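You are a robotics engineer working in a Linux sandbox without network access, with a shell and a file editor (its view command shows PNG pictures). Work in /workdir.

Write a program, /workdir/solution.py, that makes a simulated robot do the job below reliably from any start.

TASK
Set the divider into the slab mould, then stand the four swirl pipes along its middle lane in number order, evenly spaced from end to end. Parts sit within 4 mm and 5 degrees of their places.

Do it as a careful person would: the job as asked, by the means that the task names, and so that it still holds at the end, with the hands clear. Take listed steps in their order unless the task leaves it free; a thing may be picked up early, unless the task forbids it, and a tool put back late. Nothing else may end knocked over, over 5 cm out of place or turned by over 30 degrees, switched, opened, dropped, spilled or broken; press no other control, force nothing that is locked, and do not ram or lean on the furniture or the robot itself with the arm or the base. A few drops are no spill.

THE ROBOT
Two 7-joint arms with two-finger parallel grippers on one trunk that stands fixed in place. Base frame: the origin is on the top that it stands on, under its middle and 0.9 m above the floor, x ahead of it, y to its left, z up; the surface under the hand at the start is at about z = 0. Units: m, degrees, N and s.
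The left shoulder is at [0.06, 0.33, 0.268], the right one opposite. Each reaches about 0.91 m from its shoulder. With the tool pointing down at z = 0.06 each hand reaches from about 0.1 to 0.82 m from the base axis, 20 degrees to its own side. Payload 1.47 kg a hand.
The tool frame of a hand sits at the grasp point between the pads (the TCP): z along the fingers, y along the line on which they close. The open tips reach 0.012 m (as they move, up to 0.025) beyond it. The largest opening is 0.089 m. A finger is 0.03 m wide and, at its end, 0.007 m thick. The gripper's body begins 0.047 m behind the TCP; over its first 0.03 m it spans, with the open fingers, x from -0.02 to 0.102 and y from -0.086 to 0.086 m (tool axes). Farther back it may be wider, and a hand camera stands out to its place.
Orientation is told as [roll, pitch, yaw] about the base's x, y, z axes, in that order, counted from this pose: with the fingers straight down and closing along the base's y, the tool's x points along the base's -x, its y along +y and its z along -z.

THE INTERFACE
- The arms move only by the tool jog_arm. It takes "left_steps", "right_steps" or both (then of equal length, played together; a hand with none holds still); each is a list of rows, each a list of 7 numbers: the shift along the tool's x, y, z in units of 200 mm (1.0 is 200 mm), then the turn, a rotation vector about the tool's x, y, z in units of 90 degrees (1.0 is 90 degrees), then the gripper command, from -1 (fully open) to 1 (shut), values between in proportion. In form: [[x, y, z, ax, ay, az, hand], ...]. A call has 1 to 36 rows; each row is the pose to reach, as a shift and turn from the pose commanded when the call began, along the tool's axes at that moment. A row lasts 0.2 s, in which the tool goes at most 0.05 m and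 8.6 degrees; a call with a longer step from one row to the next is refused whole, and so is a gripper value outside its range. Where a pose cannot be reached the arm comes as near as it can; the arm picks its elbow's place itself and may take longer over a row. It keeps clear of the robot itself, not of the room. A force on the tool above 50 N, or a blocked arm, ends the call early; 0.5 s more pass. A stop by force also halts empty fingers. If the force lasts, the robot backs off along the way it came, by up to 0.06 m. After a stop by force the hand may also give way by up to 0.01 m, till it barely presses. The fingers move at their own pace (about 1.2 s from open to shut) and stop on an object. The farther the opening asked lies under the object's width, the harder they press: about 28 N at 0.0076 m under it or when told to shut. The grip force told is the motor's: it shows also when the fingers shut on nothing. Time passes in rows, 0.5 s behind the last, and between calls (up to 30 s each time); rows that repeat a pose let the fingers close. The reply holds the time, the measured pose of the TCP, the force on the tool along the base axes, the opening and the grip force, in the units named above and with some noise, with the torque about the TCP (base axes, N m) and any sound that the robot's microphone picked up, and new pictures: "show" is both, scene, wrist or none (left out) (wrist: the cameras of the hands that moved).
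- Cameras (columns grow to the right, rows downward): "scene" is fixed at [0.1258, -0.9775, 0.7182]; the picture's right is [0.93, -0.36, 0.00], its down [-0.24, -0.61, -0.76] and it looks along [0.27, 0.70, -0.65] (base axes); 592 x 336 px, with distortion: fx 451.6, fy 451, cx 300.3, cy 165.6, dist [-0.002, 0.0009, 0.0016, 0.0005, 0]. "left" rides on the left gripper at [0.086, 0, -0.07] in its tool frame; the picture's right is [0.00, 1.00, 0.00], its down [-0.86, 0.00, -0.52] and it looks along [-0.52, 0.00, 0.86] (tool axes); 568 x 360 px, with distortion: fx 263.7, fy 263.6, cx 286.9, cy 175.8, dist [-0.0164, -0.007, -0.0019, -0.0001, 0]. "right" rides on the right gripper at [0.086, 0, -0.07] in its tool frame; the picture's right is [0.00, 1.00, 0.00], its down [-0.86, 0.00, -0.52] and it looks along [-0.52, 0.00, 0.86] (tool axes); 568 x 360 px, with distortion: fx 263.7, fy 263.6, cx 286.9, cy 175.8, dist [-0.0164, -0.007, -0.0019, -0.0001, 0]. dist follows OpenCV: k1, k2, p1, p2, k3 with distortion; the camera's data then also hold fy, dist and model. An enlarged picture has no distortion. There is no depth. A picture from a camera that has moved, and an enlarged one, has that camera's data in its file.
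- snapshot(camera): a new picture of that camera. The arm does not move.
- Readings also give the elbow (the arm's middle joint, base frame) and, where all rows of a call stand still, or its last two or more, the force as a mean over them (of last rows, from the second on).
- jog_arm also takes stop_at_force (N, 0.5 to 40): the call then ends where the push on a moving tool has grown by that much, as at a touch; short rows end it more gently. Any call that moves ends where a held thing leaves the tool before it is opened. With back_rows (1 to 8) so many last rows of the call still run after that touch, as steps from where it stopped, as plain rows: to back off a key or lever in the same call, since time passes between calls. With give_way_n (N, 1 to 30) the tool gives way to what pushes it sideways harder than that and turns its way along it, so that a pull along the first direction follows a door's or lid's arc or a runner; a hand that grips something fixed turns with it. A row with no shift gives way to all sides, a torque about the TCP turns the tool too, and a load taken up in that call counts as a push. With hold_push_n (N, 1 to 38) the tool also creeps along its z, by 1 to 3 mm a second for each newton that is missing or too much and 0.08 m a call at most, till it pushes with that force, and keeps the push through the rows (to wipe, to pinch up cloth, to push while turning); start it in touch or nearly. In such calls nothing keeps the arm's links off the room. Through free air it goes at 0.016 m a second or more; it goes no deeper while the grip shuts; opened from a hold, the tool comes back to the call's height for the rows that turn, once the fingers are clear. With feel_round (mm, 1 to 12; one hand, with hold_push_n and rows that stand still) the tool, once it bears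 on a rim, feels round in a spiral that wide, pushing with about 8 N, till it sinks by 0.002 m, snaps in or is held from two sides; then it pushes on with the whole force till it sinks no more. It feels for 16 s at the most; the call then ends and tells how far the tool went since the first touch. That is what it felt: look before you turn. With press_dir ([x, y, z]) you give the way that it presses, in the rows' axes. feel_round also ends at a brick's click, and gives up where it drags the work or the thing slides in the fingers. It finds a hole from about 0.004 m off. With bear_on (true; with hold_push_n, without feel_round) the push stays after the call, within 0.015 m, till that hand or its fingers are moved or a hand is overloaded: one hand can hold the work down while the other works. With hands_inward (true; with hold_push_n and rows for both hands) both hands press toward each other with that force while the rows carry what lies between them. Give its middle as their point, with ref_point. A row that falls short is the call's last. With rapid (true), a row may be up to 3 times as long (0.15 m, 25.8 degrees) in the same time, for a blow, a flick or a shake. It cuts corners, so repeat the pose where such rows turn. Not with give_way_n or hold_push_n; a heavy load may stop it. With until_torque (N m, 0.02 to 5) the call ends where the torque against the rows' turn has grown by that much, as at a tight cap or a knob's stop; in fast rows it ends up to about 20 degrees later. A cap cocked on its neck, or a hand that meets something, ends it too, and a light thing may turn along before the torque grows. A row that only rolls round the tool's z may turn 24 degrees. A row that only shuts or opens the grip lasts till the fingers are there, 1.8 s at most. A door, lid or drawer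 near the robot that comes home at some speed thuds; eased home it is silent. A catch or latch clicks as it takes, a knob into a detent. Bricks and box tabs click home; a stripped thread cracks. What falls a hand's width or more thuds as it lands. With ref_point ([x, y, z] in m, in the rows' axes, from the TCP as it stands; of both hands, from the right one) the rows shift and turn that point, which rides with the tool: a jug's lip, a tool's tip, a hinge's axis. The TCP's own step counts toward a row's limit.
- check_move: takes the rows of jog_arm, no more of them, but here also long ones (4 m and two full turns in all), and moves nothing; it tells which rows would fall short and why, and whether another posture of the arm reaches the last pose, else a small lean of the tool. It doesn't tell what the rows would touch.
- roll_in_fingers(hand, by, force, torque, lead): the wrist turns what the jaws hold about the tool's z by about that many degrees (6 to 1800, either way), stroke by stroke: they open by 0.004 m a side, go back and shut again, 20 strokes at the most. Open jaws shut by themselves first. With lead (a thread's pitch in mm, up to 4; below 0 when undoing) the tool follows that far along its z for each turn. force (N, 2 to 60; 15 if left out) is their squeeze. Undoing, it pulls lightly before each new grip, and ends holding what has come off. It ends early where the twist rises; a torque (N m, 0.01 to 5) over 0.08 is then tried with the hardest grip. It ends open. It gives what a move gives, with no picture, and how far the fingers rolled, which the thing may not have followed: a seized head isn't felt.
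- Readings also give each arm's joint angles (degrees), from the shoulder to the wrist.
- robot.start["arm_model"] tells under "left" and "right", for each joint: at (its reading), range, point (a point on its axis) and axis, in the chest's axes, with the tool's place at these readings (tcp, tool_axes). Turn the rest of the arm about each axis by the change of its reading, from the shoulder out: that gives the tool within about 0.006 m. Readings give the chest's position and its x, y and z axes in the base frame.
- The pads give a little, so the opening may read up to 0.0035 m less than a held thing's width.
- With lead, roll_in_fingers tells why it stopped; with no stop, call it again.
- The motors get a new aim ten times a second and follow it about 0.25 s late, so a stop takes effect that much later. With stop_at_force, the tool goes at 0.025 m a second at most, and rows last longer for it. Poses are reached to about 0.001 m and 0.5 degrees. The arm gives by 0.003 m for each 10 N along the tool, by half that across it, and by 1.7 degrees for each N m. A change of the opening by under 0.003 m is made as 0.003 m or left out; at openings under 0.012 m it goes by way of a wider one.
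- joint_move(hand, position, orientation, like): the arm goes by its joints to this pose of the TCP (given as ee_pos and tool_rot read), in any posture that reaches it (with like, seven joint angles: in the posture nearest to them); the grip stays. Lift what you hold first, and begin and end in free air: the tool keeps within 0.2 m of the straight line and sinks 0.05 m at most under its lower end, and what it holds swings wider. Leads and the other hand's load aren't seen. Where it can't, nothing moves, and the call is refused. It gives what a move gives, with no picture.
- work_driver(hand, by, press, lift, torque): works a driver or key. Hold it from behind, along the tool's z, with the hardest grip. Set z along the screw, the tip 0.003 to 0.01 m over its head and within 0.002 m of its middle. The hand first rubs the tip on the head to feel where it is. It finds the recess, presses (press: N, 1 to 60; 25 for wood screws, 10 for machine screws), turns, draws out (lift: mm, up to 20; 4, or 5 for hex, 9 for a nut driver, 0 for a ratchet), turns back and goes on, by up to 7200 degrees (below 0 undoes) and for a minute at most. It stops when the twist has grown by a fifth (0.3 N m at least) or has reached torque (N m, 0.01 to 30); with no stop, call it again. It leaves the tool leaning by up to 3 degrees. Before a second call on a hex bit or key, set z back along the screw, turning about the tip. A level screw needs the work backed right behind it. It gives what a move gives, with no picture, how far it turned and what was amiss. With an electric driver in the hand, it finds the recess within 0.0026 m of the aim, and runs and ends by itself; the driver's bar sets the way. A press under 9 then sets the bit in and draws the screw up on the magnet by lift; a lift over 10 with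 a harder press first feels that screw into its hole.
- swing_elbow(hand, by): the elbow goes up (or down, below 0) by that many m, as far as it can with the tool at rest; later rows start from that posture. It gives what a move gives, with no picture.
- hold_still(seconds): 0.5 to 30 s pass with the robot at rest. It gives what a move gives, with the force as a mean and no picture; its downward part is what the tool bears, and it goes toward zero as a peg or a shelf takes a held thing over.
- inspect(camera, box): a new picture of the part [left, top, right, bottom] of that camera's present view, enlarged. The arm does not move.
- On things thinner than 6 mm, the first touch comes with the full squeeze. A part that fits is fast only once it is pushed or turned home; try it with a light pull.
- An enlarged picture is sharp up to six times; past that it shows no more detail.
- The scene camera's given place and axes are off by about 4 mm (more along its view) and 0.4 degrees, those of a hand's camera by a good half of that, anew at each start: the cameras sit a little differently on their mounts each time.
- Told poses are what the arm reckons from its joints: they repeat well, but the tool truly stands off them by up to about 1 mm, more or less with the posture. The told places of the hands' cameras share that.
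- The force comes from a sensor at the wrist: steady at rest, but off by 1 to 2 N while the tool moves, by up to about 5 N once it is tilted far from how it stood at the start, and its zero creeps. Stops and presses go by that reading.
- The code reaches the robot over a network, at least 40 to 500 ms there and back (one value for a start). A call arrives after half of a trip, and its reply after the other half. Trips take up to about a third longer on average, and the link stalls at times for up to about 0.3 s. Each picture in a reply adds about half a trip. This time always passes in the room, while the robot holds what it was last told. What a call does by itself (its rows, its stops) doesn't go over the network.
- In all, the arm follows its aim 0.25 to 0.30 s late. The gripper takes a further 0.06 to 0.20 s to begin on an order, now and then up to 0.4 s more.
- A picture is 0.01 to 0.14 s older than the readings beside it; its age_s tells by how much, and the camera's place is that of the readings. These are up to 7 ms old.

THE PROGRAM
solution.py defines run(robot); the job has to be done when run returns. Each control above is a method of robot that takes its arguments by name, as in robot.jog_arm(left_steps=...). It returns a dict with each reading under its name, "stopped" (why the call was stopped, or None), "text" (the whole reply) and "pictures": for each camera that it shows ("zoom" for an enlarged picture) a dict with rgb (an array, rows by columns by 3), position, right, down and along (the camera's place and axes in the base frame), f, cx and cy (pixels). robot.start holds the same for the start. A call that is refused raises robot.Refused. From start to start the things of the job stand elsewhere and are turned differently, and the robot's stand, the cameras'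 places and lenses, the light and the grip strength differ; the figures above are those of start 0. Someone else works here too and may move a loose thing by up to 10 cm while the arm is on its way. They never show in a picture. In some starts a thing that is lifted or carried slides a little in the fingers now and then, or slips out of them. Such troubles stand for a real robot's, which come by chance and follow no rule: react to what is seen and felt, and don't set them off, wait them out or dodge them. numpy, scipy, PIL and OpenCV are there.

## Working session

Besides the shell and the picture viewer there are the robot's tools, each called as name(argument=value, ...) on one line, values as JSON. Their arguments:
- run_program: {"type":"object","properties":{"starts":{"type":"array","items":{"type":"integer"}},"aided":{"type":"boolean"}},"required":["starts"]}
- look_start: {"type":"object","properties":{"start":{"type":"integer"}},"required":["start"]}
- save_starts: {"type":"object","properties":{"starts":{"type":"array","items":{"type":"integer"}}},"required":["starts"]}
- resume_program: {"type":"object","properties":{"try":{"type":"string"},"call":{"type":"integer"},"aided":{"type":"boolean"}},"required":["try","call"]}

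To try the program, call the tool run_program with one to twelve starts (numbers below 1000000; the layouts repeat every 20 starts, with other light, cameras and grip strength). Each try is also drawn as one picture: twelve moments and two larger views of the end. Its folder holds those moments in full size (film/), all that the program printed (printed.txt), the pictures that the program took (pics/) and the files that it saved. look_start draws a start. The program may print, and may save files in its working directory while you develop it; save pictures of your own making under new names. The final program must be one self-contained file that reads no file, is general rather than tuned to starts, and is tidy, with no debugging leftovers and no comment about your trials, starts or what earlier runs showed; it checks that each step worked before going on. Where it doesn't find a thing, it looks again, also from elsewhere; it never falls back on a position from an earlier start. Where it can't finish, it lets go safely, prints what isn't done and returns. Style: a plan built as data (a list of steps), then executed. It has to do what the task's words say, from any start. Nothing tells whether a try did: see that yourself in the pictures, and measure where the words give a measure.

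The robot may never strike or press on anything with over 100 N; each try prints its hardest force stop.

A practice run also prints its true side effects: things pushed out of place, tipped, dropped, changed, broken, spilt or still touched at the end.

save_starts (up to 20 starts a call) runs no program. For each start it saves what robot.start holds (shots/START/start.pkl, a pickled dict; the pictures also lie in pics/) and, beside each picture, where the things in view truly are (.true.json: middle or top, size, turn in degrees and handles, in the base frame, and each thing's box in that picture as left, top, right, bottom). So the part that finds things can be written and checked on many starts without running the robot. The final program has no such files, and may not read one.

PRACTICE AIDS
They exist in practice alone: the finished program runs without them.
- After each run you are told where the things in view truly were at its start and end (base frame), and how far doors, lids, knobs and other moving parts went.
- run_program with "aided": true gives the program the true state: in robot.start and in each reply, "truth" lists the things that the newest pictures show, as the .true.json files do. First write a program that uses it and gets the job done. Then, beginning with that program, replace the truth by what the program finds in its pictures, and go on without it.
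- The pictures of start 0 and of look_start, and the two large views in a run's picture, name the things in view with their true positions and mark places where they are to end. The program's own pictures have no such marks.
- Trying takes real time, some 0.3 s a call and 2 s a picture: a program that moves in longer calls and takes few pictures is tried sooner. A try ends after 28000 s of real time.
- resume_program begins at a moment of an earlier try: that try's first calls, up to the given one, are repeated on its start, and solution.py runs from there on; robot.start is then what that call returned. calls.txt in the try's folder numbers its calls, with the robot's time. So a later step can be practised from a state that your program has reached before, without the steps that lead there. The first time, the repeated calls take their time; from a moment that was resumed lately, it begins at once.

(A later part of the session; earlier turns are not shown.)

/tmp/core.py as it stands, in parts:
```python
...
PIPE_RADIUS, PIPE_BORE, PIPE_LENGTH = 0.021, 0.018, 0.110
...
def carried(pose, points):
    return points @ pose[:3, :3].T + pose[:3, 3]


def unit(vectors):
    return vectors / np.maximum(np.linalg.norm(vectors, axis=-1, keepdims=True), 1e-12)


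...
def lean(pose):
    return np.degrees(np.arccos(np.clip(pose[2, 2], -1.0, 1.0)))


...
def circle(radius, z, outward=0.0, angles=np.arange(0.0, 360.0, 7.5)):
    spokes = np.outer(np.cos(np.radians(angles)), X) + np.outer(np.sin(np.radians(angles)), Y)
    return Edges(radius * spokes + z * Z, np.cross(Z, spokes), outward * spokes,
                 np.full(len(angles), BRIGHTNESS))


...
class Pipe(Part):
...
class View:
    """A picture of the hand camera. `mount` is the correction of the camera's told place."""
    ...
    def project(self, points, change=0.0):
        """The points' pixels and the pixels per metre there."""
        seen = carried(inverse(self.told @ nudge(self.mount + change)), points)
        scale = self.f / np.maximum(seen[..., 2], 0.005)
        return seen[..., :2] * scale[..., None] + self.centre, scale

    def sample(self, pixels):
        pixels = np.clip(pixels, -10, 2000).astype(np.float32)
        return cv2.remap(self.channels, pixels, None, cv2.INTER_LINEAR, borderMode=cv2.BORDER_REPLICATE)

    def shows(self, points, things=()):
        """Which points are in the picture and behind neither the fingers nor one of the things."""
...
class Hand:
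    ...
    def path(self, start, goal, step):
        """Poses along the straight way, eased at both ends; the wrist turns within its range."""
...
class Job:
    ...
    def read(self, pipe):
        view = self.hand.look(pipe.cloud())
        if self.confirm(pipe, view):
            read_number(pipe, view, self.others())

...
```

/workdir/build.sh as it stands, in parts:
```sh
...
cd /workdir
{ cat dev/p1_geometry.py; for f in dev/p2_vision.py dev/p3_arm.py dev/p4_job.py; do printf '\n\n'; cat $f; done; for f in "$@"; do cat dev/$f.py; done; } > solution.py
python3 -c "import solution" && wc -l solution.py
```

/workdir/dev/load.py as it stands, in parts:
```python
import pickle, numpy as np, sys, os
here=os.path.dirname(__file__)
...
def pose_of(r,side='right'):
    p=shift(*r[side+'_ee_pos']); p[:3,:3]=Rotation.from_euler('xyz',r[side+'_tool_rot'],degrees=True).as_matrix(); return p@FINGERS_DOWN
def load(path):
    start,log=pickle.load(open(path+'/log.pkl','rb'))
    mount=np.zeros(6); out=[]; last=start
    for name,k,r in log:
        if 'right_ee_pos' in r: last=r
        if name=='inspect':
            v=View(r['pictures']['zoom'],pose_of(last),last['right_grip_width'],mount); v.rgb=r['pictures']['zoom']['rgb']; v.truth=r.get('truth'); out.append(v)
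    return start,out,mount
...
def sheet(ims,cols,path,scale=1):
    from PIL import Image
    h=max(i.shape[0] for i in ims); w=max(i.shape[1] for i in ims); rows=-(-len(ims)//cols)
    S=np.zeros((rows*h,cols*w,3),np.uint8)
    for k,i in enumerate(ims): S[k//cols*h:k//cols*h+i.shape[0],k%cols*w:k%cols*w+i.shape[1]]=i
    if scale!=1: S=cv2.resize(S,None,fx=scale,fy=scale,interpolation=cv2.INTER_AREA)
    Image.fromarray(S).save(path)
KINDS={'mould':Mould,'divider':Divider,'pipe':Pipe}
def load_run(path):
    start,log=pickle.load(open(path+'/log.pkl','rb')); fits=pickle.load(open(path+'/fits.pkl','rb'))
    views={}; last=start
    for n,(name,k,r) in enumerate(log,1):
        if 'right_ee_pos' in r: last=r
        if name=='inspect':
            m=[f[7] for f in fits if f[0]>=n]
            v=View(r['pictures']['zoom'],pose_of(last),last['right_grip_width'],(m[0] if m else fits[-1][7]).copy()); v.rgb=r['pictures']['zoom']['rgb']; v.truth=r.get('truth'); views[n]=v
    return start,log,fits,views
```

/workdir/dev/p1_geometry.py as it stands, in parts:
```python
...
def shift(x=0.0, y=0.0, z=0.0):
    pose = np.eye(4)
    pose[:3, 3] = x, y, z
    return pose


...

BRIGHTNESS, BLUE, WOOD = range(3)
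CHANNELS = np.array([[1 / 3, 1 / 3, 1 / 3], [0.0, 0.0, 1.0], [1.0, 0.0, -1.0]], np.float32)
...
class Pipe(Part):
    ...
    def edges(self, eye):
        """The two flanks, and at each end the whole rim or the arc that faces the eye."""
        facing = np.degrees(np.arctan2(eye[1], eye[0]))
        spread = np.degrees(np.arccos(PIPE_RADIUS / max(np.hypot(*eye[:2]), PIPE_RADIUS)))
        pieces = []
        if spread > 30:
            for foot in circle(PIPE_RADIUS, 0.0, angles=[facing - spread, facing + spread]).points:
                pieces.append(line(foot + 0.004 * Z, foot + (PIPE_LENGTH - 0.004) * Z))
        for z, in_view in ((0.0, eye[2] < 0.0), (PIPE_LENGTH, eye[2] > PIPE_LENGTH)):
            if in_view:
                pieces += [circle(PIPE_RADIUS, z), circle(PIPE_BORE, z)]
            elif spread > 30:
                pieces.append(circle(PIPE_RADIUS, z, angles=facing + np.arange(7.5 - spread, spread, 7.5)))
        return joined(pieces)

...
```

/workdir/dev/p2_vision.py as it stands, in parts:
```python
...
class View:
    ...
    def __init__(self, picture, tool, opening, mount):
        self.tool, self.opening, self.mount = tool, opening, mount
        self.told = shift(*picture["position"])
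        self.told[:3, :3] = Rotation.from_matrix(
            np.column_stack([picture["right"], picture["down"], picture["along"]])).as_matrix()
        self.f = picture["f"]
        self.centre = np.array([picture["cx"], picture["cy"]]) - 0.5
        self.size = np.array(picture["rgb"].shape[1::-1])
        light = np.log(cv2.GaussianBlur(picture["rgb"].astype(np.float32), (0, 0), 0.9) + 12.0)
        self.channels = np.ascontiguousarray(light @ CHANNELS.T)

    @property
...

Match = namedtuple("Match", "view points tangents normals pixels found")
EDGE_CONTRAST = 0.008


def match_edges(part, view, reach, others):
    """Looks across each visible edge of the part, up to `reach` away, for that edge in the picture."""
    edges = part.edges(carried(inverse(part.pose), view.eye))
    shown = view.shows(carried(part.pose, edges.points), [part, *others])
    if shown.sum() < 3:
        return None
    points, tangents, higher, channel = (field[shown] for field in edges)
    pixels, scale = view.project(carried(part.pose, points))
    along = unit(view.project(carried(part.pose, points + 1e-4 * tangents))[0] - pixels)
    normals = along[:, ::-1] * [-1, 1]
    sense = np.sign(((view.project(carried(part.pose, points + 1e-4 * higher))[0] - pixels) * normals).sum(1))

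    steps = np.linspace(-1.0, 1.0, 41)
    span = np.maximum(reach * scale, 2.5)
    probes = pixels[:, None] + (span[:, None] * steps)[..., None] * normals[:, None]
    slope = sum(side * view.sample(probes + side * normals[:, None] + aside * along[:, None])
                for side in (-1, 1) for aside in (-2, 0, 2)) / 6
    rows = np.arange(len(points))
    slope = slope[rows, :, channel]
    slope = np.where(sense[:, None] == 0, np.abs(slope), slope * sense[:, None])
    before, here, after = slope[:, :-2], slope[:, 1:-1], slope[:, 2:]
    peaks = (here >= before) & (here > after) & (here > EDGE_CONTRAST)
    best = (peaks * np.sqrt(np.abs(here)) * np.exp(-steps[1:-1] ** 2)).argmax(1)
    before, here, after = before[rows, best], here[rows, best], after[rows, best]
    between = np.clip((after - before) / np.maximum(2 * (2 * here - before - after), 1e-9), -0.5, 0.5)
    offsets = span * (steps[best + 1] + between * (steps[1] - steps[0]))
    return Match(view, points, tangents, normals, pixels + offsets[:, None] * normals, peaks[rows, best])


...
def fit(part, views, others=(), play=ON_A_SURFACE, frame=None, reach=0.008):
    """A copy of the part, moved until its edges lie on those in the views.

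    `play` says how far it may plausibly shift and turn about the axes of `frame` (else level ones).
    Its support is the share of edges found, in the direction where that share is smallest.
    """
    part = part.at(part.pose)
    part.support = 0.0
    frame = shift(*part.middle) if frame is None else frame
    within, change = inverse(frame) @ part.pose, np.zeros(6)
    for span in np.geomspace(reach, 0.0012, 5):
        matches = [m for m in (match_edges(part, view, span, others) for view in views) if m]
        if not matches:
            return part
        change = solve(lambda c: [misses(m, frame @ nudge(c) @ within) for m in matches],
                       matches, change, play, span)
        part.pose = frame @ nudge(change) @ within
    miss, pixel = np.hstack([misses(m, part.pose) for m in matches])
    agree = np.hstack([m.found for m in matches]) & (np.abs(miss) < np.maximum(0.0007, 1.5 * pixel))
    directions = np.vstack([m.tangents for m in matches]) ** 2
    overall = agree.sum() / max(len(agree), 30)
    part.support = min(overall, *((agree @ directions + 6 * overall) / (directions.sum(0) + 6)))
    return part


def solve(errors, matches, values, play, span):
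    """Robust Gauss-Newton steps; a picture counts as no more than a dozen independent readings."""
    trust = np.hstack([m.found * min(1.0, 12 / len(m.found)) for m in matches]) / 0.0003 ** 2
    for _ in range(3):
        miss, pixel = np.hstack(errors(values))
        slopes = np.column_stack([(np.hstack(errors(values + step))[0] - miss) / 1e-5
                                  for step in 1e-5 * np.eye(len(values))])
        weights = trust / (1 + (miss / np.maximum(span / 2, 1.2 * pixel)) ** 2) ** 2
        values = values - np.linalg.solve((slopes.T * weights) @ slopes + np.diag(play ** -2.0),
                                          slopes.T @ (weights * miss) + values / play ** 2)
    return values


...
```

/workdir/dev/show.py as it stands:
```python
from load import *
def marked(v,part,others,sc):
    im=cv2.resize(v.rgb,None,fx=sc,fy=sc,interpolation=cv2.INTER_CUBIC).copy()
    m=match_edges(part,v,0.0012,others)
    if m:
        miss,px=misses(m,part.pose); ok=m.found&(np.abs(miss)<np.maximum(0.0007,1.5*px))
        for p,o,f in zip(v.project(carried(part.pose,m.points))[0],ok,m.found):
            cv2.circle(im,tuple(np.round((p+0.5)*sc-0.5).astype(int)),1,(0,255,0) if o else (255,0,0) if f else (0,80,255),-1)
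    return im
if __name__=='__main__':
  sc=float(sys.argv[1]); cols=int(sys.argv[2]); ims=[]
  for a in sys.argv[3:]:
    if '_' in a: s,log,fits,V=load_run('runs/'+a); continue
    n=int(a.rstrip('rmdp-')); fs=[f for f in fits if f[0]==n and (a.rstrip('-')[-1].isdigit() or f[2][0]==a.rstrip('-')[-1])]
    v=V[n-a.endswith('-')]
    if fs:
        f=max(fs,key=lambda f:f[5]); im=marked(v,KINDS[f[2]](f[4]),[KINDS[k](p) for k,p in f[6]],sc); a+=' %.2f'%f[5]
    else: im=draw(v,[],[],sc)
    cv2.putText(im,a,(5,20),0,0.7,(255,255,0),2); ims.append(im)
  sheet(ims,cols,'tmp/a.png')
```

View /workdir/tmp/a.png

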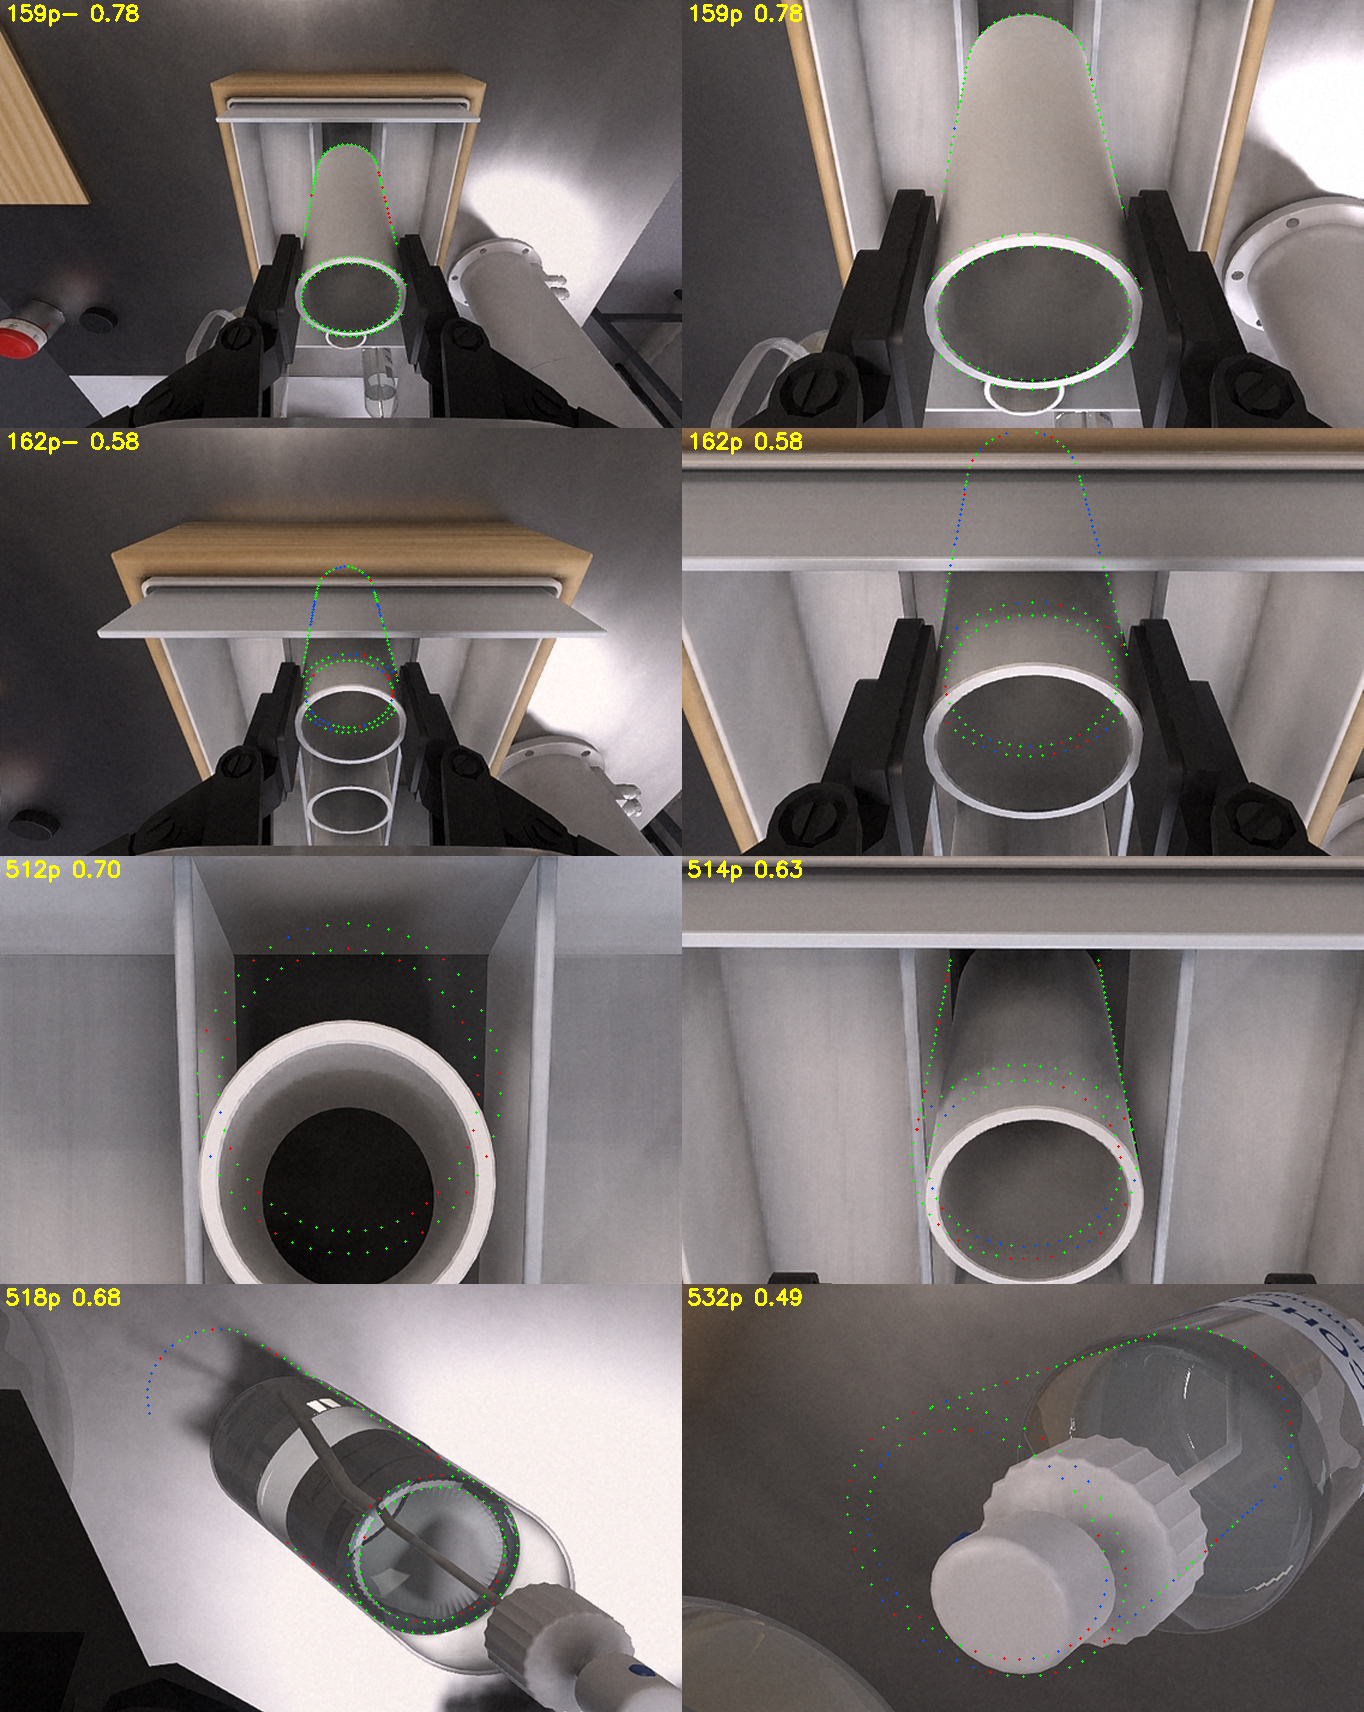

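```bash
cd /workdir && cat > dev/noise.py <<'EOF'
from load import *
for r in ['012_start%d'%k for k in (1,2,3,4,5,6,7,8,9,10,11,19)]:
    s,log,fits,V=load_run('runs/'+r)
    ks=sorted(V)[:120:6]
    out=[]
    G=[];B=[]
    for k in ks:
        v=V[k]; c=v.channels[...,0]
        g=(c[:,2:]-c[:,:-2])/2; g=(g[:-4]+g[2:-2]+g[4:])/3
        hp=g-cv2.blur(g,(7,7))
        G.append(np.abs(hp).ravel()[::5]); B.append(v.rgb.mean(2)[2:-2,1:-1].ravel()[::5]); out.append(np.median(np.abs(hp))*1.48)
    G=np.hstack(G);B=np.hstack(B)
    print(r,'view noise %.4f..%.4f'%(min(out),max(out)),' by brightness',[ '%.4f'%(1.48*np.median(G[(B>a)&(B<=b)])) for a,b in ((0,30),(30,60),(60,100),(100,150),(150,200),(200,245))])
EOF
cd dev && cd .. && python3 dev/noise.py
```

```text
012_start1 view noise 0.0032..0.0062  by brightness ['0.0173', '0.0059', '0.0040', '0.0041', '0.0041', '0.0026']
012_start2 view noise 0.0029..0.0086  by brightness ['0.0186', '0.0097', '0.0069', '0.0053', '0.0040', '0.0023']
012_start3 view noise 0.0021..0.0048  by brightness ['0.0107', '0.0040', '0.0030', '0.0024', '0.0030', '0.0013']
012_start4 view noise 0.0019..0.0055  by brightness ['0.0160', '0.0070', '0.0039', '0.0033', '0.0032', '0.0029']
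012_start5 view noise 0.0047..0.0074  by brightness ['0.0245', '0.0088', '0.0056', '0.0049', '0.0050', '0.0032']
012_start6 view noise 0.0027..0.0051  by brightness ['0.0136', '0.0061', '0.0041', '0.0030', '0.0029', '0.0019']
012_start7 view noise 0.0020..0.0038  by brightness ['0.0127', '0.0032', '0.0025', '0.0027', '0.0033', '0.0013']
012_start8 view noise 0.0018..0.0039  by brightness ['0.0096', '0.0040', '0.0027', '0.0022', '0.0019', '0.0016']
012_start9 view noise 0.0015..0.0046  by brightness ['0.0111', '0.0033', '0.0028', '0.0022', '0.0023', '0.0013']
012_start10 view noise 0.0032..0.0058  by brightness ['0.0192', '0.0086', '0.0047', '0.0037', '0.0034', '0.0030']
012_start11 view noise 0.0025..0.0054  by brightness ['0.0124', '0.0052', '0.0035', '0.0030', '0.0030', '0.0016']
012_start19 view noise 0.0016..0.0052  by brightness ['0.0109', '0.0044', '0.0030', '0.0026', '0.0021', '0.0012']
```

```bash
cd /workdir && cat > dev/polar.py <<'EOF'
from load import *
import collections
S=collections.defaultdict(list)
for r in ['012_start%d'%k for k in (1,2,3,4,5,6,7,8,9,10,11,19)]:
    s,log,fits,V=load_run('runs/'+r)
    for f in fits:
        n,who,name,p0,p1,sup,oth,mount=f
        if name!='pipe' or sup<0.8 or n not in V or n>260: continue
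        v=V[n]; part=Pipe(p1)
        c=[t for t in v.truth or () if t['name']=='swirl pipe']
        if not c or min(np.linalg.norm(part.middle-t['centre']) for t in c)>0.0025 or lean(p1)>5: continue
        oth=[KINDS[k](p) for k,p in oth]
        for key,e in (('outer',circle(PIPE_RADIUS,PIPE_LENGTH,-1)),('inner',circle(PIPE_BORE,PIPE_LENGTH,1))):
            P=carried(p1,e.points); sh=v.shows(P,[part,*oth])
            if sh.sum()<10: continue
            px=v.project(P)[0]; d=unit(v.project(carried(p1,e.points+1e-4*e.higher))[0]-px)
            sl=np.array([(v.sample((px+(o+1)*d)[None])-v.sample((px+(o-1)*d)[None]))[0,:,0]/2 for o in (-1,-.5,0,.5,1)])
            sl=sl[np.abs(sl).argmax(0),np.arange(len(px))][sh]
            S[key,who].append([(sl>0.02).mean(),(sl<-0.02).mean(),np.median(sl)])
for k,v in sorted(S.items()):
    v=np.array(v); print(k,len(v),'pos',np.percentile(v[:,0],[0,5,25,50]).round(2),'neg',np.percentile(v[:,1],[50,75,95,100]).round(2),'median',np.percentile(v[:,2],[0,5,25,50]).round(3))
EOF
python3 dev/polar.py
```

```text
('inner', 'confirm<find_pipes') 65 pos [1. 1. 1. 1.] neg [0. 0. 0. 0.] median [0.117 0.132 0.152 0.185]
('inner', 'confirm<pick') 98 pos [0.88 1.   1.   1.  ] neg [0.  0.  0.  0.1] median [0.122 0.135 0.156 0.167]
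('inner', 'confirm<pipe_placed') 49 pos [1. 1. 1. 1.] neg [0. 0. 0. 0.] median [0.119 0.128 0.159 0.168]
('inner', 'confirm<read') 119 pos [1. 1. 1. 1.] neg [0. 0. 0. 0.] median [0.094 0.138 0.159 0.171]
('inner', 'find_pipes<g') 32 pos [0.9  0.97 1.   1.  ] neg [0.   0.   0.03 0.1 ] median [0.116 0.148 0.24  0.254]
('inner', 'watch<carry') 46 pos [0.77 0.84 0.94 1.  ] neg [0.   0.04 0.15 0.23] median [0.12  0.128 0.157 0.187]
('inner', 'watch<line_up') 105 pos [0.92 0.98 1.   1.  ] neg [0.   0.   0.   0.06] median [0.127 0.143 0.211 0.228]
('outer', 'confirm<find_pipes') 65 pos [0.62 0.75 1.   1.  ] neg [0.   0.   0.17 0.35] median [0.055 0.081 0.215 0.282]
('outer', 'confirm<pick') 98 pos [0.35 0.48 0.65 0.71] neg [0.21 0.33 0.48 0.65] median [-0.094 -0.001  0.071  0.086]
('outer', 'confirm<pipe_placed') 49 pos [0.85 0.88 1.   1.  ] neg [0.   0.   0.   0.06] median [0.126 0.133 0.164 0.209]
('outer', 'confirm<read') 119 pos [0.4  0.67 1.   1.  ] neg [0.   0.   0.29 0.6 ] median [-0.047  0.09   0.132  0.176]
('outer', 'find_pipes<g') 32 pos [0.46 0.6  0.71 0.77] neg [0.23 0.29 0.4  0.54] median [-0.088  0.053  0.238  0.317]
('outer', 'watch<carry') 46 pos [0.44 0.53 0.78 0.88] neg [0.04 0.17 0.43 0.5 ] median [-0.002  0.04   0.074  0.117]
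('outer', 'watch<line_up') 105 pos [0.56 0.7  0.88 0.97] neg [0.   0.03 0.28 0.36] median [0.03  0.054 0.074 0.091]
```

```bash
cd /workdir && cp -r dev tmp/dev_012 && python3 - <<'EOF'
import re
p='dev/p2_vision.py'; s=open(p).read()
s=s.replace("""        self.channels = np.ascontiguousarray(light @ CHANNELS.T)
""","""        channels = light @ CHANNELS.T
        slope = np.gradient(channels[..., BRIGHTNESS], axis=1)
        grain = cv2.medianBlur(cv2.convertScaleAbs(slope - cv2.blur(slope, (7, 7)), alpha=4000), 31) / 4000
        self.channels = np.dstack([channels, grain]).astype(np.float32)
""")
s=s.replace("""Match = namedtuple("Match", "view points tangents normals pixels found")
EDGE_CONTRAST = 0.008
""","""# Where the edges were found in a view, and how clearly each stands out from the grain (0 to 1).
Match = namedtuple("Match", "view points tangents normals pixels clarity")
""")
s=s.replace("""    peaks = (here >= before) & (here > after) & (here > EDGE_CONTRAST)
    best = (peaks * np.sqrt(np.abs(here)) * np.exp(-steps[1:-1] ** 2)).argmax(1)
""","""    faint = 0.004 + 3.0 * view.sample(pixels[:, None])[..., GRAIN]
    clarity = ((here >= before) & (here > after) & (here > 0)) * here ** 4 / (here ** 4 + faint ** 4)
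    best = (clarity * np.sqrt(np.abs(here)) * np.exp(-steps[1:-1] ** 2)).argmax(1)
""")
s=s.replace("peaks[rows, best])","clarity[rows, best])")
s=s.replace("agree = np.hstack([m.found for m in matches]) & (np.abs(miss) < np.maximum(0.0007, 1.5 * pixel))","agree = np.hstack([m.clarity for m in matches]) * (np.abs(miss) < np.maximum(0.0007, 1.5 * pixel))")
s=s.replace("m.found * min(1.0, 12 / len(m.found))","m.clarity * min(1.0, 12 / len(m.clarity))")
open(p,'w').write(s)
p='dev/p1_geometry.py'; s=open(p).read()
s=s.replace("BRIGHTNESS, BLUE, WOOD = range(3)","BRIGHTNESS, BLUE, WOOD, GRAIN = range(4)")
s=s.replace("pieces += [circle(PIPE_RADIUS, z), circle(PIPE_BORE, z)]","pieces += [circle(PIPE_RADIUS, z), circle(PIPE_BORE, z, outward=1.0)]")
open(p,'w').write(s)
p='dev/show.py'; s=open(p).read()
s=s.replace("ok=m.found&(","ok=(m.clarity>.5)&(").replace("ok,m.found)","ok,m.clarity>.5)")
open(p,'w').write(s)
EOF
cat > dev/ev.py <<'EOF'
"""refit the logged fits of a run with the present code; support of true and false fits"""
from load import *
import collections, glob, multiprocessing as mp
NAMES={'mould':'slab mould','divider':'mould divider','pipe':'swirl pipe'}
def one(path):
    s,log,fits,V=load_run(path); out=[]; rng=np.random.default_rng(0); seen=collections.Counter()
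    for f in fits:
        n,who,name,p0,p1,sup,oth,mount=f
        if n not in V or not who.startswith(('confirm','find_pipes')): continue
        key=(who,name,tuple(np.round(p0[:3,3]/0.02)))
        seen[key]+=1
        if seen[key]>4: continue
        v=V[n]; oth=[KINDS[k](p) for k,p in oth]
        c=[t for t in v.truth or () if t['name']==NAMES[name]]
        starts=[('',p0)]
        if who.startswith('confirm') and rng.random()<0.5:
            a=rng.uniform(0,6.28); d=rng.uniform(0.008,0.04); starts.append(('off',shift(d*np.cos(a),d*np.sin(a))@p0))
        for tag,p in starts:
            g=fit(KINDS[name](p),[v],oth)
            e=min([np.linalg.norm(g.middle-t['centre']) for t in c],default=1); e0=min([np.linalg.norm(KINDS[name](p).middle-t['centre']) for t in c],default=1)
            out.append((path[5:],n,who,name+('-lying' if name=='pipe' and g.lying else ''),tag,e0,e,g.support,sup))
    return out
if __name__=='__main__':
    R=sum(mp.Pool(2).map(one,[p for a in sys.argv[1:] for p in sorted(glob.glob('runs/'+a+'*'))]),[])
    pickle.dump(R,open('tmp/ev.pkl','wb'))
    G=collections.defaultdict(list)
    for r in R: G[r[3],r[2]].append(r)
    for k,rs in sorted(G.items()):
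        t=[r for r in rs if r[6]<0.0035]; f=[r for r in rs if r[6]>0.0045]
        pr=lambda a,q: np.percentile([r[7] for r in a],q).round(2) if a else ''
        print(*k,'| true',len(t),pr(t,[0,2,10,50]),'| false',len(f),pr(f,[50,90,98,100]),'| missed',sum(r[5]<0.004 and r[6]>0.0045 for r in rs))
        print('     low true',[(r[0][9:],r[1],round(r[7],2)) for r in sorted(t,key=lambda r:r[7])[:3]],'high false',[(r[0][9:],r[1],r[4],round(r[6]*1000),round(r[7],2)) for r in sorted(f,key=lambda r:-r[7])[:3]])
EOF
time python3 dev/ev.py 012 2>&1 | sed 's/np.float64//g'
```

```text
Still running in the background as job /tmp/bash_jobs.1000/8fcfb66edb50 (pid 3051).
```

```bash
cd /workdir; ls /tmp/bash_jobs.1000/8fcfb66edb50; cat /tmp/bash_jobs.1000/8fcfb66edb50/stdout /tmp/bash_jobs.1000/8fcfb66edb50/stderr; ps aux | grep -c ev.py; ps aux --sort=-%cpu | head -5; free -m; du -sh runs/012_start5/log.pkl
```

```text
pid
stderr
stdout
waiter
4
USER       PID %CPU %MEM    VSZ   RSS TTY      STAT START   TIME COMMAND
root        51 14.1  0.0      0     0 ?        S    Dec26  16:15 [kswapd0]
               total        used        free      shared  buff/cache   available
Mem:            3984        2176        1734          13         294        1808
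Swap:              0           0           0
199M	runs/012_start5/log.pkl
```

```bash
cd /workdir && kill -- -$(cat /tmp/bash_jobs.1000/8fcfb66edb50/pid) 2>/dev/null; pkill -u agent -f "dev/ev.py"; sleep 1; python3 - <<'EOF'
p='dev/load.py'; s=open(p).read()
i=s.index('def load_run')
s=s[:i]+'''class Lazy(dict):
    last=(None,None)
    def __getitem__(s,n):
        if s.last[0]!=n:
            r,pose,op,m=dict.__getitem__(s,n)
            v=View(r['pictures']['zoom'],pose,op,m); v.rgb=r['pictures']['zoom']['rgb']; v.truth=r.get('truth'); s.last=(n,v)
        return s.last[1]
def load_run(path):
    start,log=pickle.load(open(path+'/log.pkl','rb')); fits=pickle.load(open(path+'/fits.pkl','rb'))
    views=Lazy(); last=start
    for n,(name,k,r) in enumerate(log,1):
        if 'right_ee_pos' in r: last=r
        if name=='inspect':
            m=[f[7] for f in fits if f[0]>=n]
            views[n]=(r,pose_of(last),last['right_grip_width'],(m[0] if m else fits[-1][7]).copy())
    return start,log,fits,views
'''
s=s.replace("import pickle, numpy as np, sys, os","import os\nos.environ['OMP_NUM_THREADS']=os.environ['OPENBLAS_NUM_THREADS']='1'\nimport pickle, numpy as np, sys, cv2\ncv2.setNumThreads(1)")
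open(p,'w').write(s)
EOF
ls -la runs/012*/log.pkl | awk '{print $5/1e6,$9}' | tr '\n' ' '; df -h /workdir | tail -1; time timeout 550 python3 dev/ev.py 012 2>&1 | sed 's/np.float64//g'
```

```text
351.112 runs/012_start1/log.pkl 147.642 runs/012_start10/log.pkl 397.11 runs/012_start11/log.pkl 136.55 runs/012_start19/log.pkl 338.329 runs/012_start2/log.pkl 278.891 runs/012_start3/log.pkl 172.784 runs/012_start4/log.pkl 207.777 runs/012_start5/log.pkl 126.502 runs/012_start6/log.pkl 63.3574 runs/012_start7/log.pkl 432.088 runs/012_start8/log.pkl 224.79 runs/012_start9/log.pkl /dev/vda        252G  6.5G   75G   8% /
divider confirm<locate | true 71 [0.77 0.77 0.79 0.85] | false 43 [0.18 0.27 0.31 0.41] | missed 0
     low true [('19', 21, (0.77)), ('11', 21, (0.77)), ('1', 677, (0.77))] high false [('5', 142, 'off', 9, (0.41)), ('5', 92, 'off', 38, (0.29)), ('7', 132, 'off', 40, (0.28))]
divider confirm<pick | true 28 [0.9  0.91 0.93 0.94] | false 0  | missed 0
     low true [('3', 23, (0.9)), ('11', 23, (0.92)), ('4', 23, (0.92))] high false []
mould confirm<locate | true 43 [0.67 0.67 0.79 0.92] | false 8 [0.15 0.18 0.18 0.18] | missed 0
     low true [('8', 593, (0.67)), ('6', 45, (0.67)), ('7', 182, (0.69))] high false [('5', 498, 'off', 42, (0.18)), ('6', 334, 'off', 28, (0.18)), ('19', 292, 'off', 18, (0.16))]
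pipe confirm<find_pipes | true 94 [0.27 0.28 0.9  0.95] | false 361 [0.21 0.31 0.49 0.52] | missed 0
     low true [('7', 73, (0.27)), ('10', 73, (0.28)), ('1', 76, (0.28))] high false [('5', 301, '', 178, (0.52)), ('8', 454, '', 179, (0.5)), ('5', 261, '', 178, (0.5))]
pipe confirm<pick | true 157 [0.14 0.54 0.86 0.94] | false 90 [0.14 0.24 0.28 0.29] | missed 0
     low true [('10', 172, (0.14)), ('2', 768, (0.14)), ('9', 130, (0.21))] high false [('8', 155, 'off', 24, (0.29)), ('4', 483, 'off', 18, (0.28)), ('11', 197, 'off', 40, (0.27))]
pipe confirm<pipe_placed | true 117 [0.31 0.58 0.91 0.97] | false 60 [0.18 0.29 0.33 0.36] | missed 0
     low true [('4', 476, (0.31)), ('7', 180, (0.44)), ('8', 604, (0.53))] high false [('9', 448, '', 18, (0.36)), ('11', 826, '', 8, (0.34)), ('9', 286, '', 16, (0.32))]
pipe confirm<read | true 187 [0.3  0.54 0.9  0.95] | false 117 [0.14 0.23 0.68 0.97] | missed 2
     low true [('10', 160, (0.3)), ('3', 504, (0.41)), ('3', 507, (0.47))] high false [('3', 501, '', 5, (0.97)), ('3', 498, '', 5, (0.91)), ('3', 64, '', 5, (0.84))]
pipe find_pipes<g | true 148 [0. 0. 0. 0.] | false 311 [0.   0.39 0.48 0.53] | missed 0
     low true [('1', 74, 0.0), ('1', 136, 0.0), ('1', 459, 0.0)] high false [('10', 306, '', 181, (0.53)), ('9', 289, '', 179, (0.51)), ('11', 309, '', 444, (0.51))]
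pipe-lying confirm<find_pipes | true 0  | false 562 [0.18 0.35 0.53 0.59] | missed 0
     low true [] high false [('1', 485, '', 324, (0.59)), ('3', 453, '', 97, (0.58)), ('11', 384, '', 108, (0.57))]
pipe-lying confirm<read | true 0  | false 12 [0.13 0.3  0.38 0.4 ] | missed 0
     low true [] high false [('3', 506, 'off', 107, (0.4)), ('3', 506, '', 103, (0.3)), ('1', 695, '', 99, (0.27))]
pipe-lying find_pipes<g | true 0  | false 469 [0.   0.33 0.57 0.78] | missed 0
     low true [] high false [('11', 411, '', 78, (0.78)), ('6', 306, '', 83, (0.66)), ('8', 402, '', 485, (0.62))]
real	0m34.554s
user	0m55.115s
sys	0m1.418s
```

```bash
cd /workdir && python3 - <<'EOF'
p='dev/show.py'; s=open(p).read()
s=s.replace("f=max(fs,key=lambda f:f[5]); im=marked(v,KINDS[f[2]](f[4]),[KINDS[k](p) for k,p in f[6]],sc); a+=' %.2f'%f[5]",
"""f=max(fs,key=lambda f:f[5]); oth=[KINDS[k](p) for k,p in f[6]]; g=KINDS[f[2]](f[4]); g.support=f[5]
        if os.environ.get('REFIT'): f=[f for f in fs if f[1].startswith('confirm')][0]; oth=[KINDS[k](p) for k,p in f[6]]; g=fit(KINDS[f[2]](f[3]),[v],oth)
        im=marked(v,g,oth,sc); a+=' %.2f'%g.support""")
open(p,'w').write(s)
EOF
REFIT=1 python3 dev/show.py 0.8 3 012_start7 73 180 012_start10 172 160 012_start2 768 012_start9 130 012_start4 476 012_start3 504 501; grep -n "no longer\|confirm<pick" runs/012_start19/trace.txt | tail -8 | cut -c1-150
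```

```text
225:[269  395.3]   fit confirm<pick pipe [ 0.2406 -0.1799  0.055 ]  sup 0.15 moved 2.7 err [-25.4 178.1 -11. ] tilt 0.0/0
239:[289  436.9]   fit confirm<pick pipe [ 0.2393 -0.18    0.055 ]  sup 0.23 moved 1.3 err [-26.7 178.  -11. ] tilt 0.0/0
269:[322  485.2]   fit confirm<pick pipe [ 0.2417 -0.1798  0.055 ]  sup 0.24 moved 3.7 err [-24.3 178.2 -11. ] tilt 0.0/0
283:[342  526.8]   fit confirm<pick pipe [ 0.2403 -0.1792  0.055 ]  sup 0.19 moved 2.7 err [-25.7 178.8 -11. ] tilt 0.0/0
297:[362  568.6]   fit confirm<pick pipe [ 0.2406 -0.1806  0.055 ]  sup 0.13 moved 2.3 err [-25.4 177.4 -11. ] tilt 0.0/0
311:[382  610.3]   fit confirm<pick pipe [ 0.2406 -0.1807  0.055 ]  sup 0.21 moved 2.5 err [-25.4 177.3 -11. ] tilt 0.0/0
325:[402  652.1]   fit confirm<pick pipe [ 0.2395 -0.1792  0.055 ]  sup 0.12 moved 2.1 err [-26.5 178.8 -11. ] tilt 0.0/0
339:[422  693.8]   fit confirm<pick pipe [ 0.2417 -0.1803  0.055 ]  sup 0.27 moved 3.4 err [-24.3 177.7 -11. ] tilt 0.0/0
```

View /workdir/tmp/a.png

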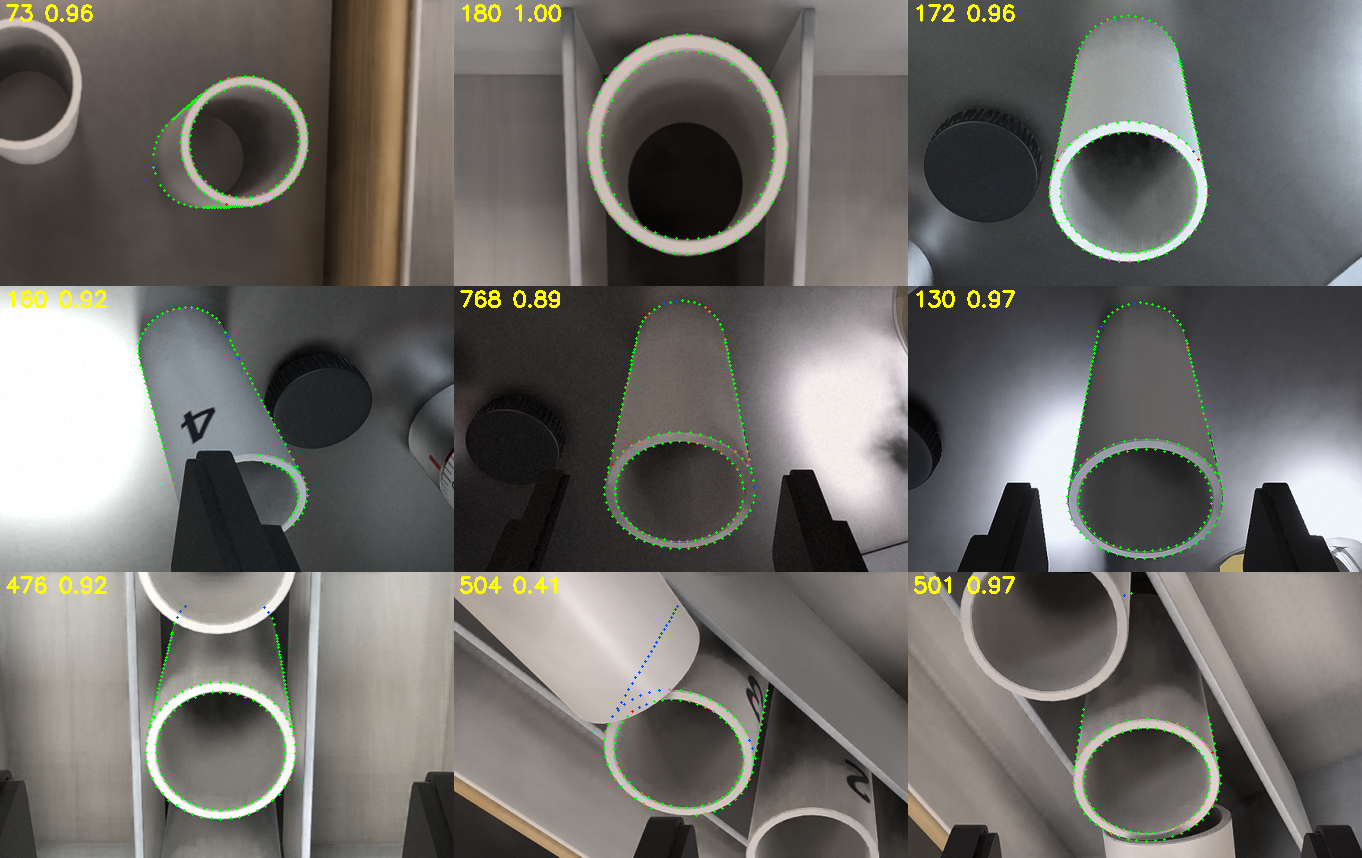

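View /workdir/start0/pics/000_scene.png

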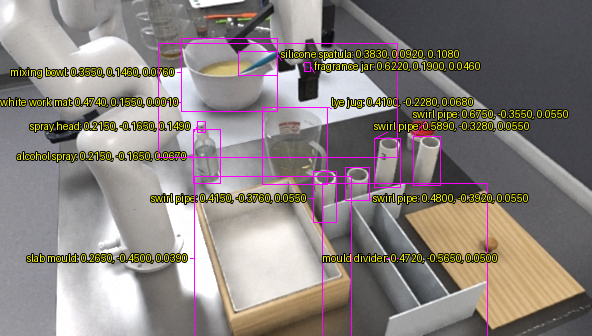

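```bash
cd /workdir && ls runs/012_start7 runs/012_start7/film start0/pics; cat runs/012_start7/printed.txt | head
```

```text
runs/012_start7:
calls.txt
film
film.png
fits.pkl
log.pkl
pics
printed.txt
solution.py
trace.txt

runs/012_start7/film:
00_0s.png
01_24s.png
02_43s.png
03_65s.png
04_82s.png
05_98s.png
06_125s.png
07_150s.png
08_182s.png
09_221s.png
10_263s.png
11_293s.png

start0/pics:
000_left.json
000_left.png
000_right.json
000_right.png
000_scene.json
000_scene.png
Done.
clock 292 cpu 10 calls 196
```

```bash
cd /workdir && grep -n -B6 -A3 "STOP" runs/012_start19/trace.txt | grep -v "find_pipes" | sed -n 1,40p | cut -c1-190; python3 - <<'EOF'
import json,glob
t=json.load(open(sorted(glob.glob('shots/19/pics/*scene*.true.json'))[0]))
for x in (t if isinstance(t,list) else t.get('things',t)): print(x['name'],x.get('centre'),x.get('size'),x.get('yaw'))
EOF
```

```text
26-[ 30   48.4]   fit watch<carry divider [ 0.4719 -0.5587  0.1724]  sup 0.67 moved 10.9 err [-0.1  6.3  1.4] tilt 0.3/0 yaw 0.0
27-[ 30   48.4]   fit watch<carry divider [ 0.4719 -0.5651  0.1724]  sup 0.99 moved 2.5 err [-0.1 -0.1  1.4] tilt 0.1/0 yaw 0.0
28-[ 35   56.0]   fit watch<line_up divider [ 0.2654 -0.4494  0.1427]  sup 0.98 moved 0.4 err [0.4 0.6 0.7] tilt 0.1/0 yaw 0.0
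29-[ 35   56.0]   fit watch<line_up mould [ 0.2657 -0.4497  0.0385]  sup 0.97 moved 0.2 err [ 0.7  0.3 -0.5] tilt 0.0/0 yaw -0.1
30-[ 38   60.0]   fit watch<line_up divider [ 0.265  -0.4502  0.0647]  sup 0.96 moved 0.7 err [ 0.  -0.2  0.7] tilt 0.1/0 yaw -0.0
31-[ 41   61.0]   fit watch<line_up divider [ 0.2662 -0.45    0.0642]  sup 0.96 moved 0.3 err [0.2 0.  1.2] tilt 0.1/0 yaw -0.0
32:[ 42   62.4] STOP stopped in row 1 (right hand): the force on the tool changed by as much as was asked; the commanded pose now lies on the row's line, as far along as the tool got [0.2657
33-[ 42   62.4] let_go 
34-[ 44   65.8] locate mould
35-[ 46   67.0]   fit confirm<locate mould [ 0.2657 -0.4498  0.0385]  sup 1.00 moved 0.1 err [ 0.7  0.2 -0.5] tilt 0.0/0 yaw -0.1
--
92-[ 81   85.8]   read [ 0.301 -0.245  0.055] None yaw 0 lean 0
93-[ 83   87.6]   fit confirm<read pipe [ 0.3007 -0.2453  0.055 ]  sup 0.98 moved 0.1 err [ 0.7 -0.3  0. ] tilt 0.0/0
94-[ 83   87.6]   read [ 0.301 -0.245  0.055] 1 yaw 117 lean 0
95-[ 83   87.6] pick pipe 
96-[ 86   92.3]   fit confirm<pick pipe [ 0.3008 -0.2451  0.055 ]  sup 0.99 moved 0.2 err [ 0.8 -0.1 -0. ] tilt 0.0/0
97-[ 88   95.4]   fit confirm<pick pipe [ 0.3007 -0.2454  0.055 ]  sup 0.97 moved 0.4 err [ 0.7 -0.4 -0. ] tilt 0.0/0
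98:[ 89   97.5] STOP stopped in row 3 (right hand): the force on the tool changed by as much as was asked; the commanded pose now lies on the row's line, as far along as the tool got [0.301,
99-[ 89   97.5] recover
100-[ 91  101.8] pipe_numbered  1
--
122-[110  116.9]   fit confirm<pick pipe [ 0.3006 -0.2452  0.055 ]  sup 0.96 moved 0.2 err [ 0.6 -0.2 -0. ] tilt 0.0/0
123-[112  120.3] put  divider 
124-[115  123.7]   fit watch<carry pipe [ 0.3005 -0.2458  0.2102]  sup 0.96 moved 0.4 err [0.5 0.2 0.2] tilt 0.5/0
125-[119  127.4]   fit watch<line_up pipe [ 0.2668 -0.3584  0.1821]  sup 0.96 moved 0.3 err [ 0.8 -0.4  0.1] tilt 0.3/0
126-[119  127.4]   fit watch<line_up divider [ 0.2665 -0.4496  0.061 ]  sup 0.80 moved 0.2 err [ 0.5  0.4 -0. ] tilt 0.0/0 yaw -0.1
127-[122  132.8]   fit watch<line_up pipe [ 0.267  -0.3572  0.0682]  sup 0.97 moved 0.2 err [ 1.  -0.2  0.2] tilt 0.4/0
128:[123  134.1] STOP stopped in row 1 (right hand): the force on the tool changed by as much as was asked; the commanded pose now lies on the row's line, as far along as the tool got [0.267
129-[123  134.1] let_go 
130-[125  137.1] locate divider
131-[127  138.7]   fit confirm<locate divider [ 0.2664 -0.4498  0.061 ]  sup 0.88 moved 0.2 err [ 0.4  0.2 -0. ] tilt 0.0/0 yaw -0.1
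--
149-[155  173.6]   fit confirm<pick pipe [ 0.5228 -0.396   0.055 ]  sup 0.97 moved 0.3 err [0.8 0.  0. ] tilt 0.0/0
150-[157  177.0] put  divider 
151-[160  180.4]   fit watch<carry pipe [ 0.5233 -0.3961  0.2101]  sup 0.97 moved 0.8 err [ 0.3 -1.1  0.1] tilt 0.2/0
152-[164  185.3]   fit watch<line_up pipe [ 0.2663 -0.4809  0.1822]  sup 0.98 moved 0.4 err [0.3 0.1 0.2] tilt 0.2/0
153-[164  185.3]   fit watch<line_up divider [ 0.2665 -0.4498  0.061 ]  sup 0.92 moved 0.2 err [ 0.5  0.2 -0. ] tilt 0.0/0 yaw -0.0
154-[167  190.7]   fit watch<line_up pipe [ 0.2664 -0.4806  0.0689]  sup 0.96 moved 0.4 err [ 0.4 -0.6 -0.1] tilt 0.2/0
155:[168  192.1] STOP stopped in row 1 (right hand): the force on the tool changed by as much as was asked; the commanded pose now lies on the row's line, as far along as the tool got [0.266
156-[168  192.1] let_go 
mould divider [0.472, -0.565, 0.05] [0.251, 0.178, 0.1] -90.0
swirl pipe [0.3, -0.245, 0.055] [0.042, 0.041, 0.11] -63.0
swirl pipe [0.434, -0.372, 0.055] [0.042, 0.041, 0.11] -79.0
swirl pipe [0.522, -0.396, 0.055] [0.042, 0.041, 0.11] -108.0
swirl pipe [0.578, -0.28, 0.055] [0.042, 0.041, 0.11] -1.0
silicone spatula [0.383, 0.092, 0.108] [0.32, 0.056, 0.015] 130.0
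slab mould [0.265, -0.45, 0.039] [0.281, 0.209, 0.077] -90.0
mixing bowl [0.355, 0.146, 0.076] [0.277, 0.221, 0.149] -41.0
lye jug [0.41, -0.228, 0.068] [0.186, 0.132, 0.135] 110.0
spray head [0.215, -0.165, 0.149] None None
white work mat [0.475, 0.155, 0.001] [0.453, 0.61, 0.002] -91.0
bamboo swirl stick [0.26, -0.665, 0.004] [0.22, 0.007, 0.007] -2.0
fragrance jar [0.622, 0.19, 0.046] [0.051, 0.051, 0.088] -78.0
alcohol spray [0.215, -0.165, 0.067] [0.048, 0.048, 0.134] -90.0
mould lid [0.678, -0.585, 0.016] [0.281, 0.209, 0.031] -90.0
jar lid [0.65, -0.235, 0.007] [0.048, 0.048, 0.014] -90.0
```

```bash
cd /workdir && sed -n 98p runs/012_start19/trace.txt | cut -c170-; python3 - <<'EOF'
import sys; sys.path.insert(0,'dev')
from load import *
s,log,fits,V=load_run('runs/012_start19')
for n in (87,89,90,109,111):
    r=log[n-1][2]; print(n,log[n-1][0],r.get('right_ee_pos'),r.get('right_tool_rot'),r.get('right_wrist_force'),r.get('right_torque'),r.get('right_grip_width'))
sheet([V[88].rgb,V[110].rgb,V[114].rgb],3,'tmp/a.png',0.8)
EOF
```

```text
e tool got [0.301, -0.2448, 0.116] [-0.1, -0.2, 0.0]
87 jog_arm [0.3005, -0.2451, 0.1398] [0.3, 0.1, 117.4] [0.0, 0.0, -0.1] [-0.01, -0.01, 0.01] 0.0516
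89 jog_arm [0.301, -0.2448, 0.116] [0.2, 0.1, 117.4] [-0.1, -0.2, 0.0] [0.04, -0.01, 0.01] 0.0516
90 jog_arm [0.3007, -0.2451, 0.2001] [0.2, 0.1, 117.4] [-0.1, -0.1, 0.1] [0.01, -0.01, 0.01] 0.0516
109 jog_arm [0.3007, -0.2454, 0.1395] [0.1, 0.1, 71.1] [0.1, 0.1, 0.2] [-0.01, 0.01, 0.01] 0.0516
111 jog_arm [0.3005, -0.2452, 0.1121] [0.1, 0.1, 71.1] [-0.4, 0.1, 0.4] [-0.02, -0.06, 0.02] 0.0516
```

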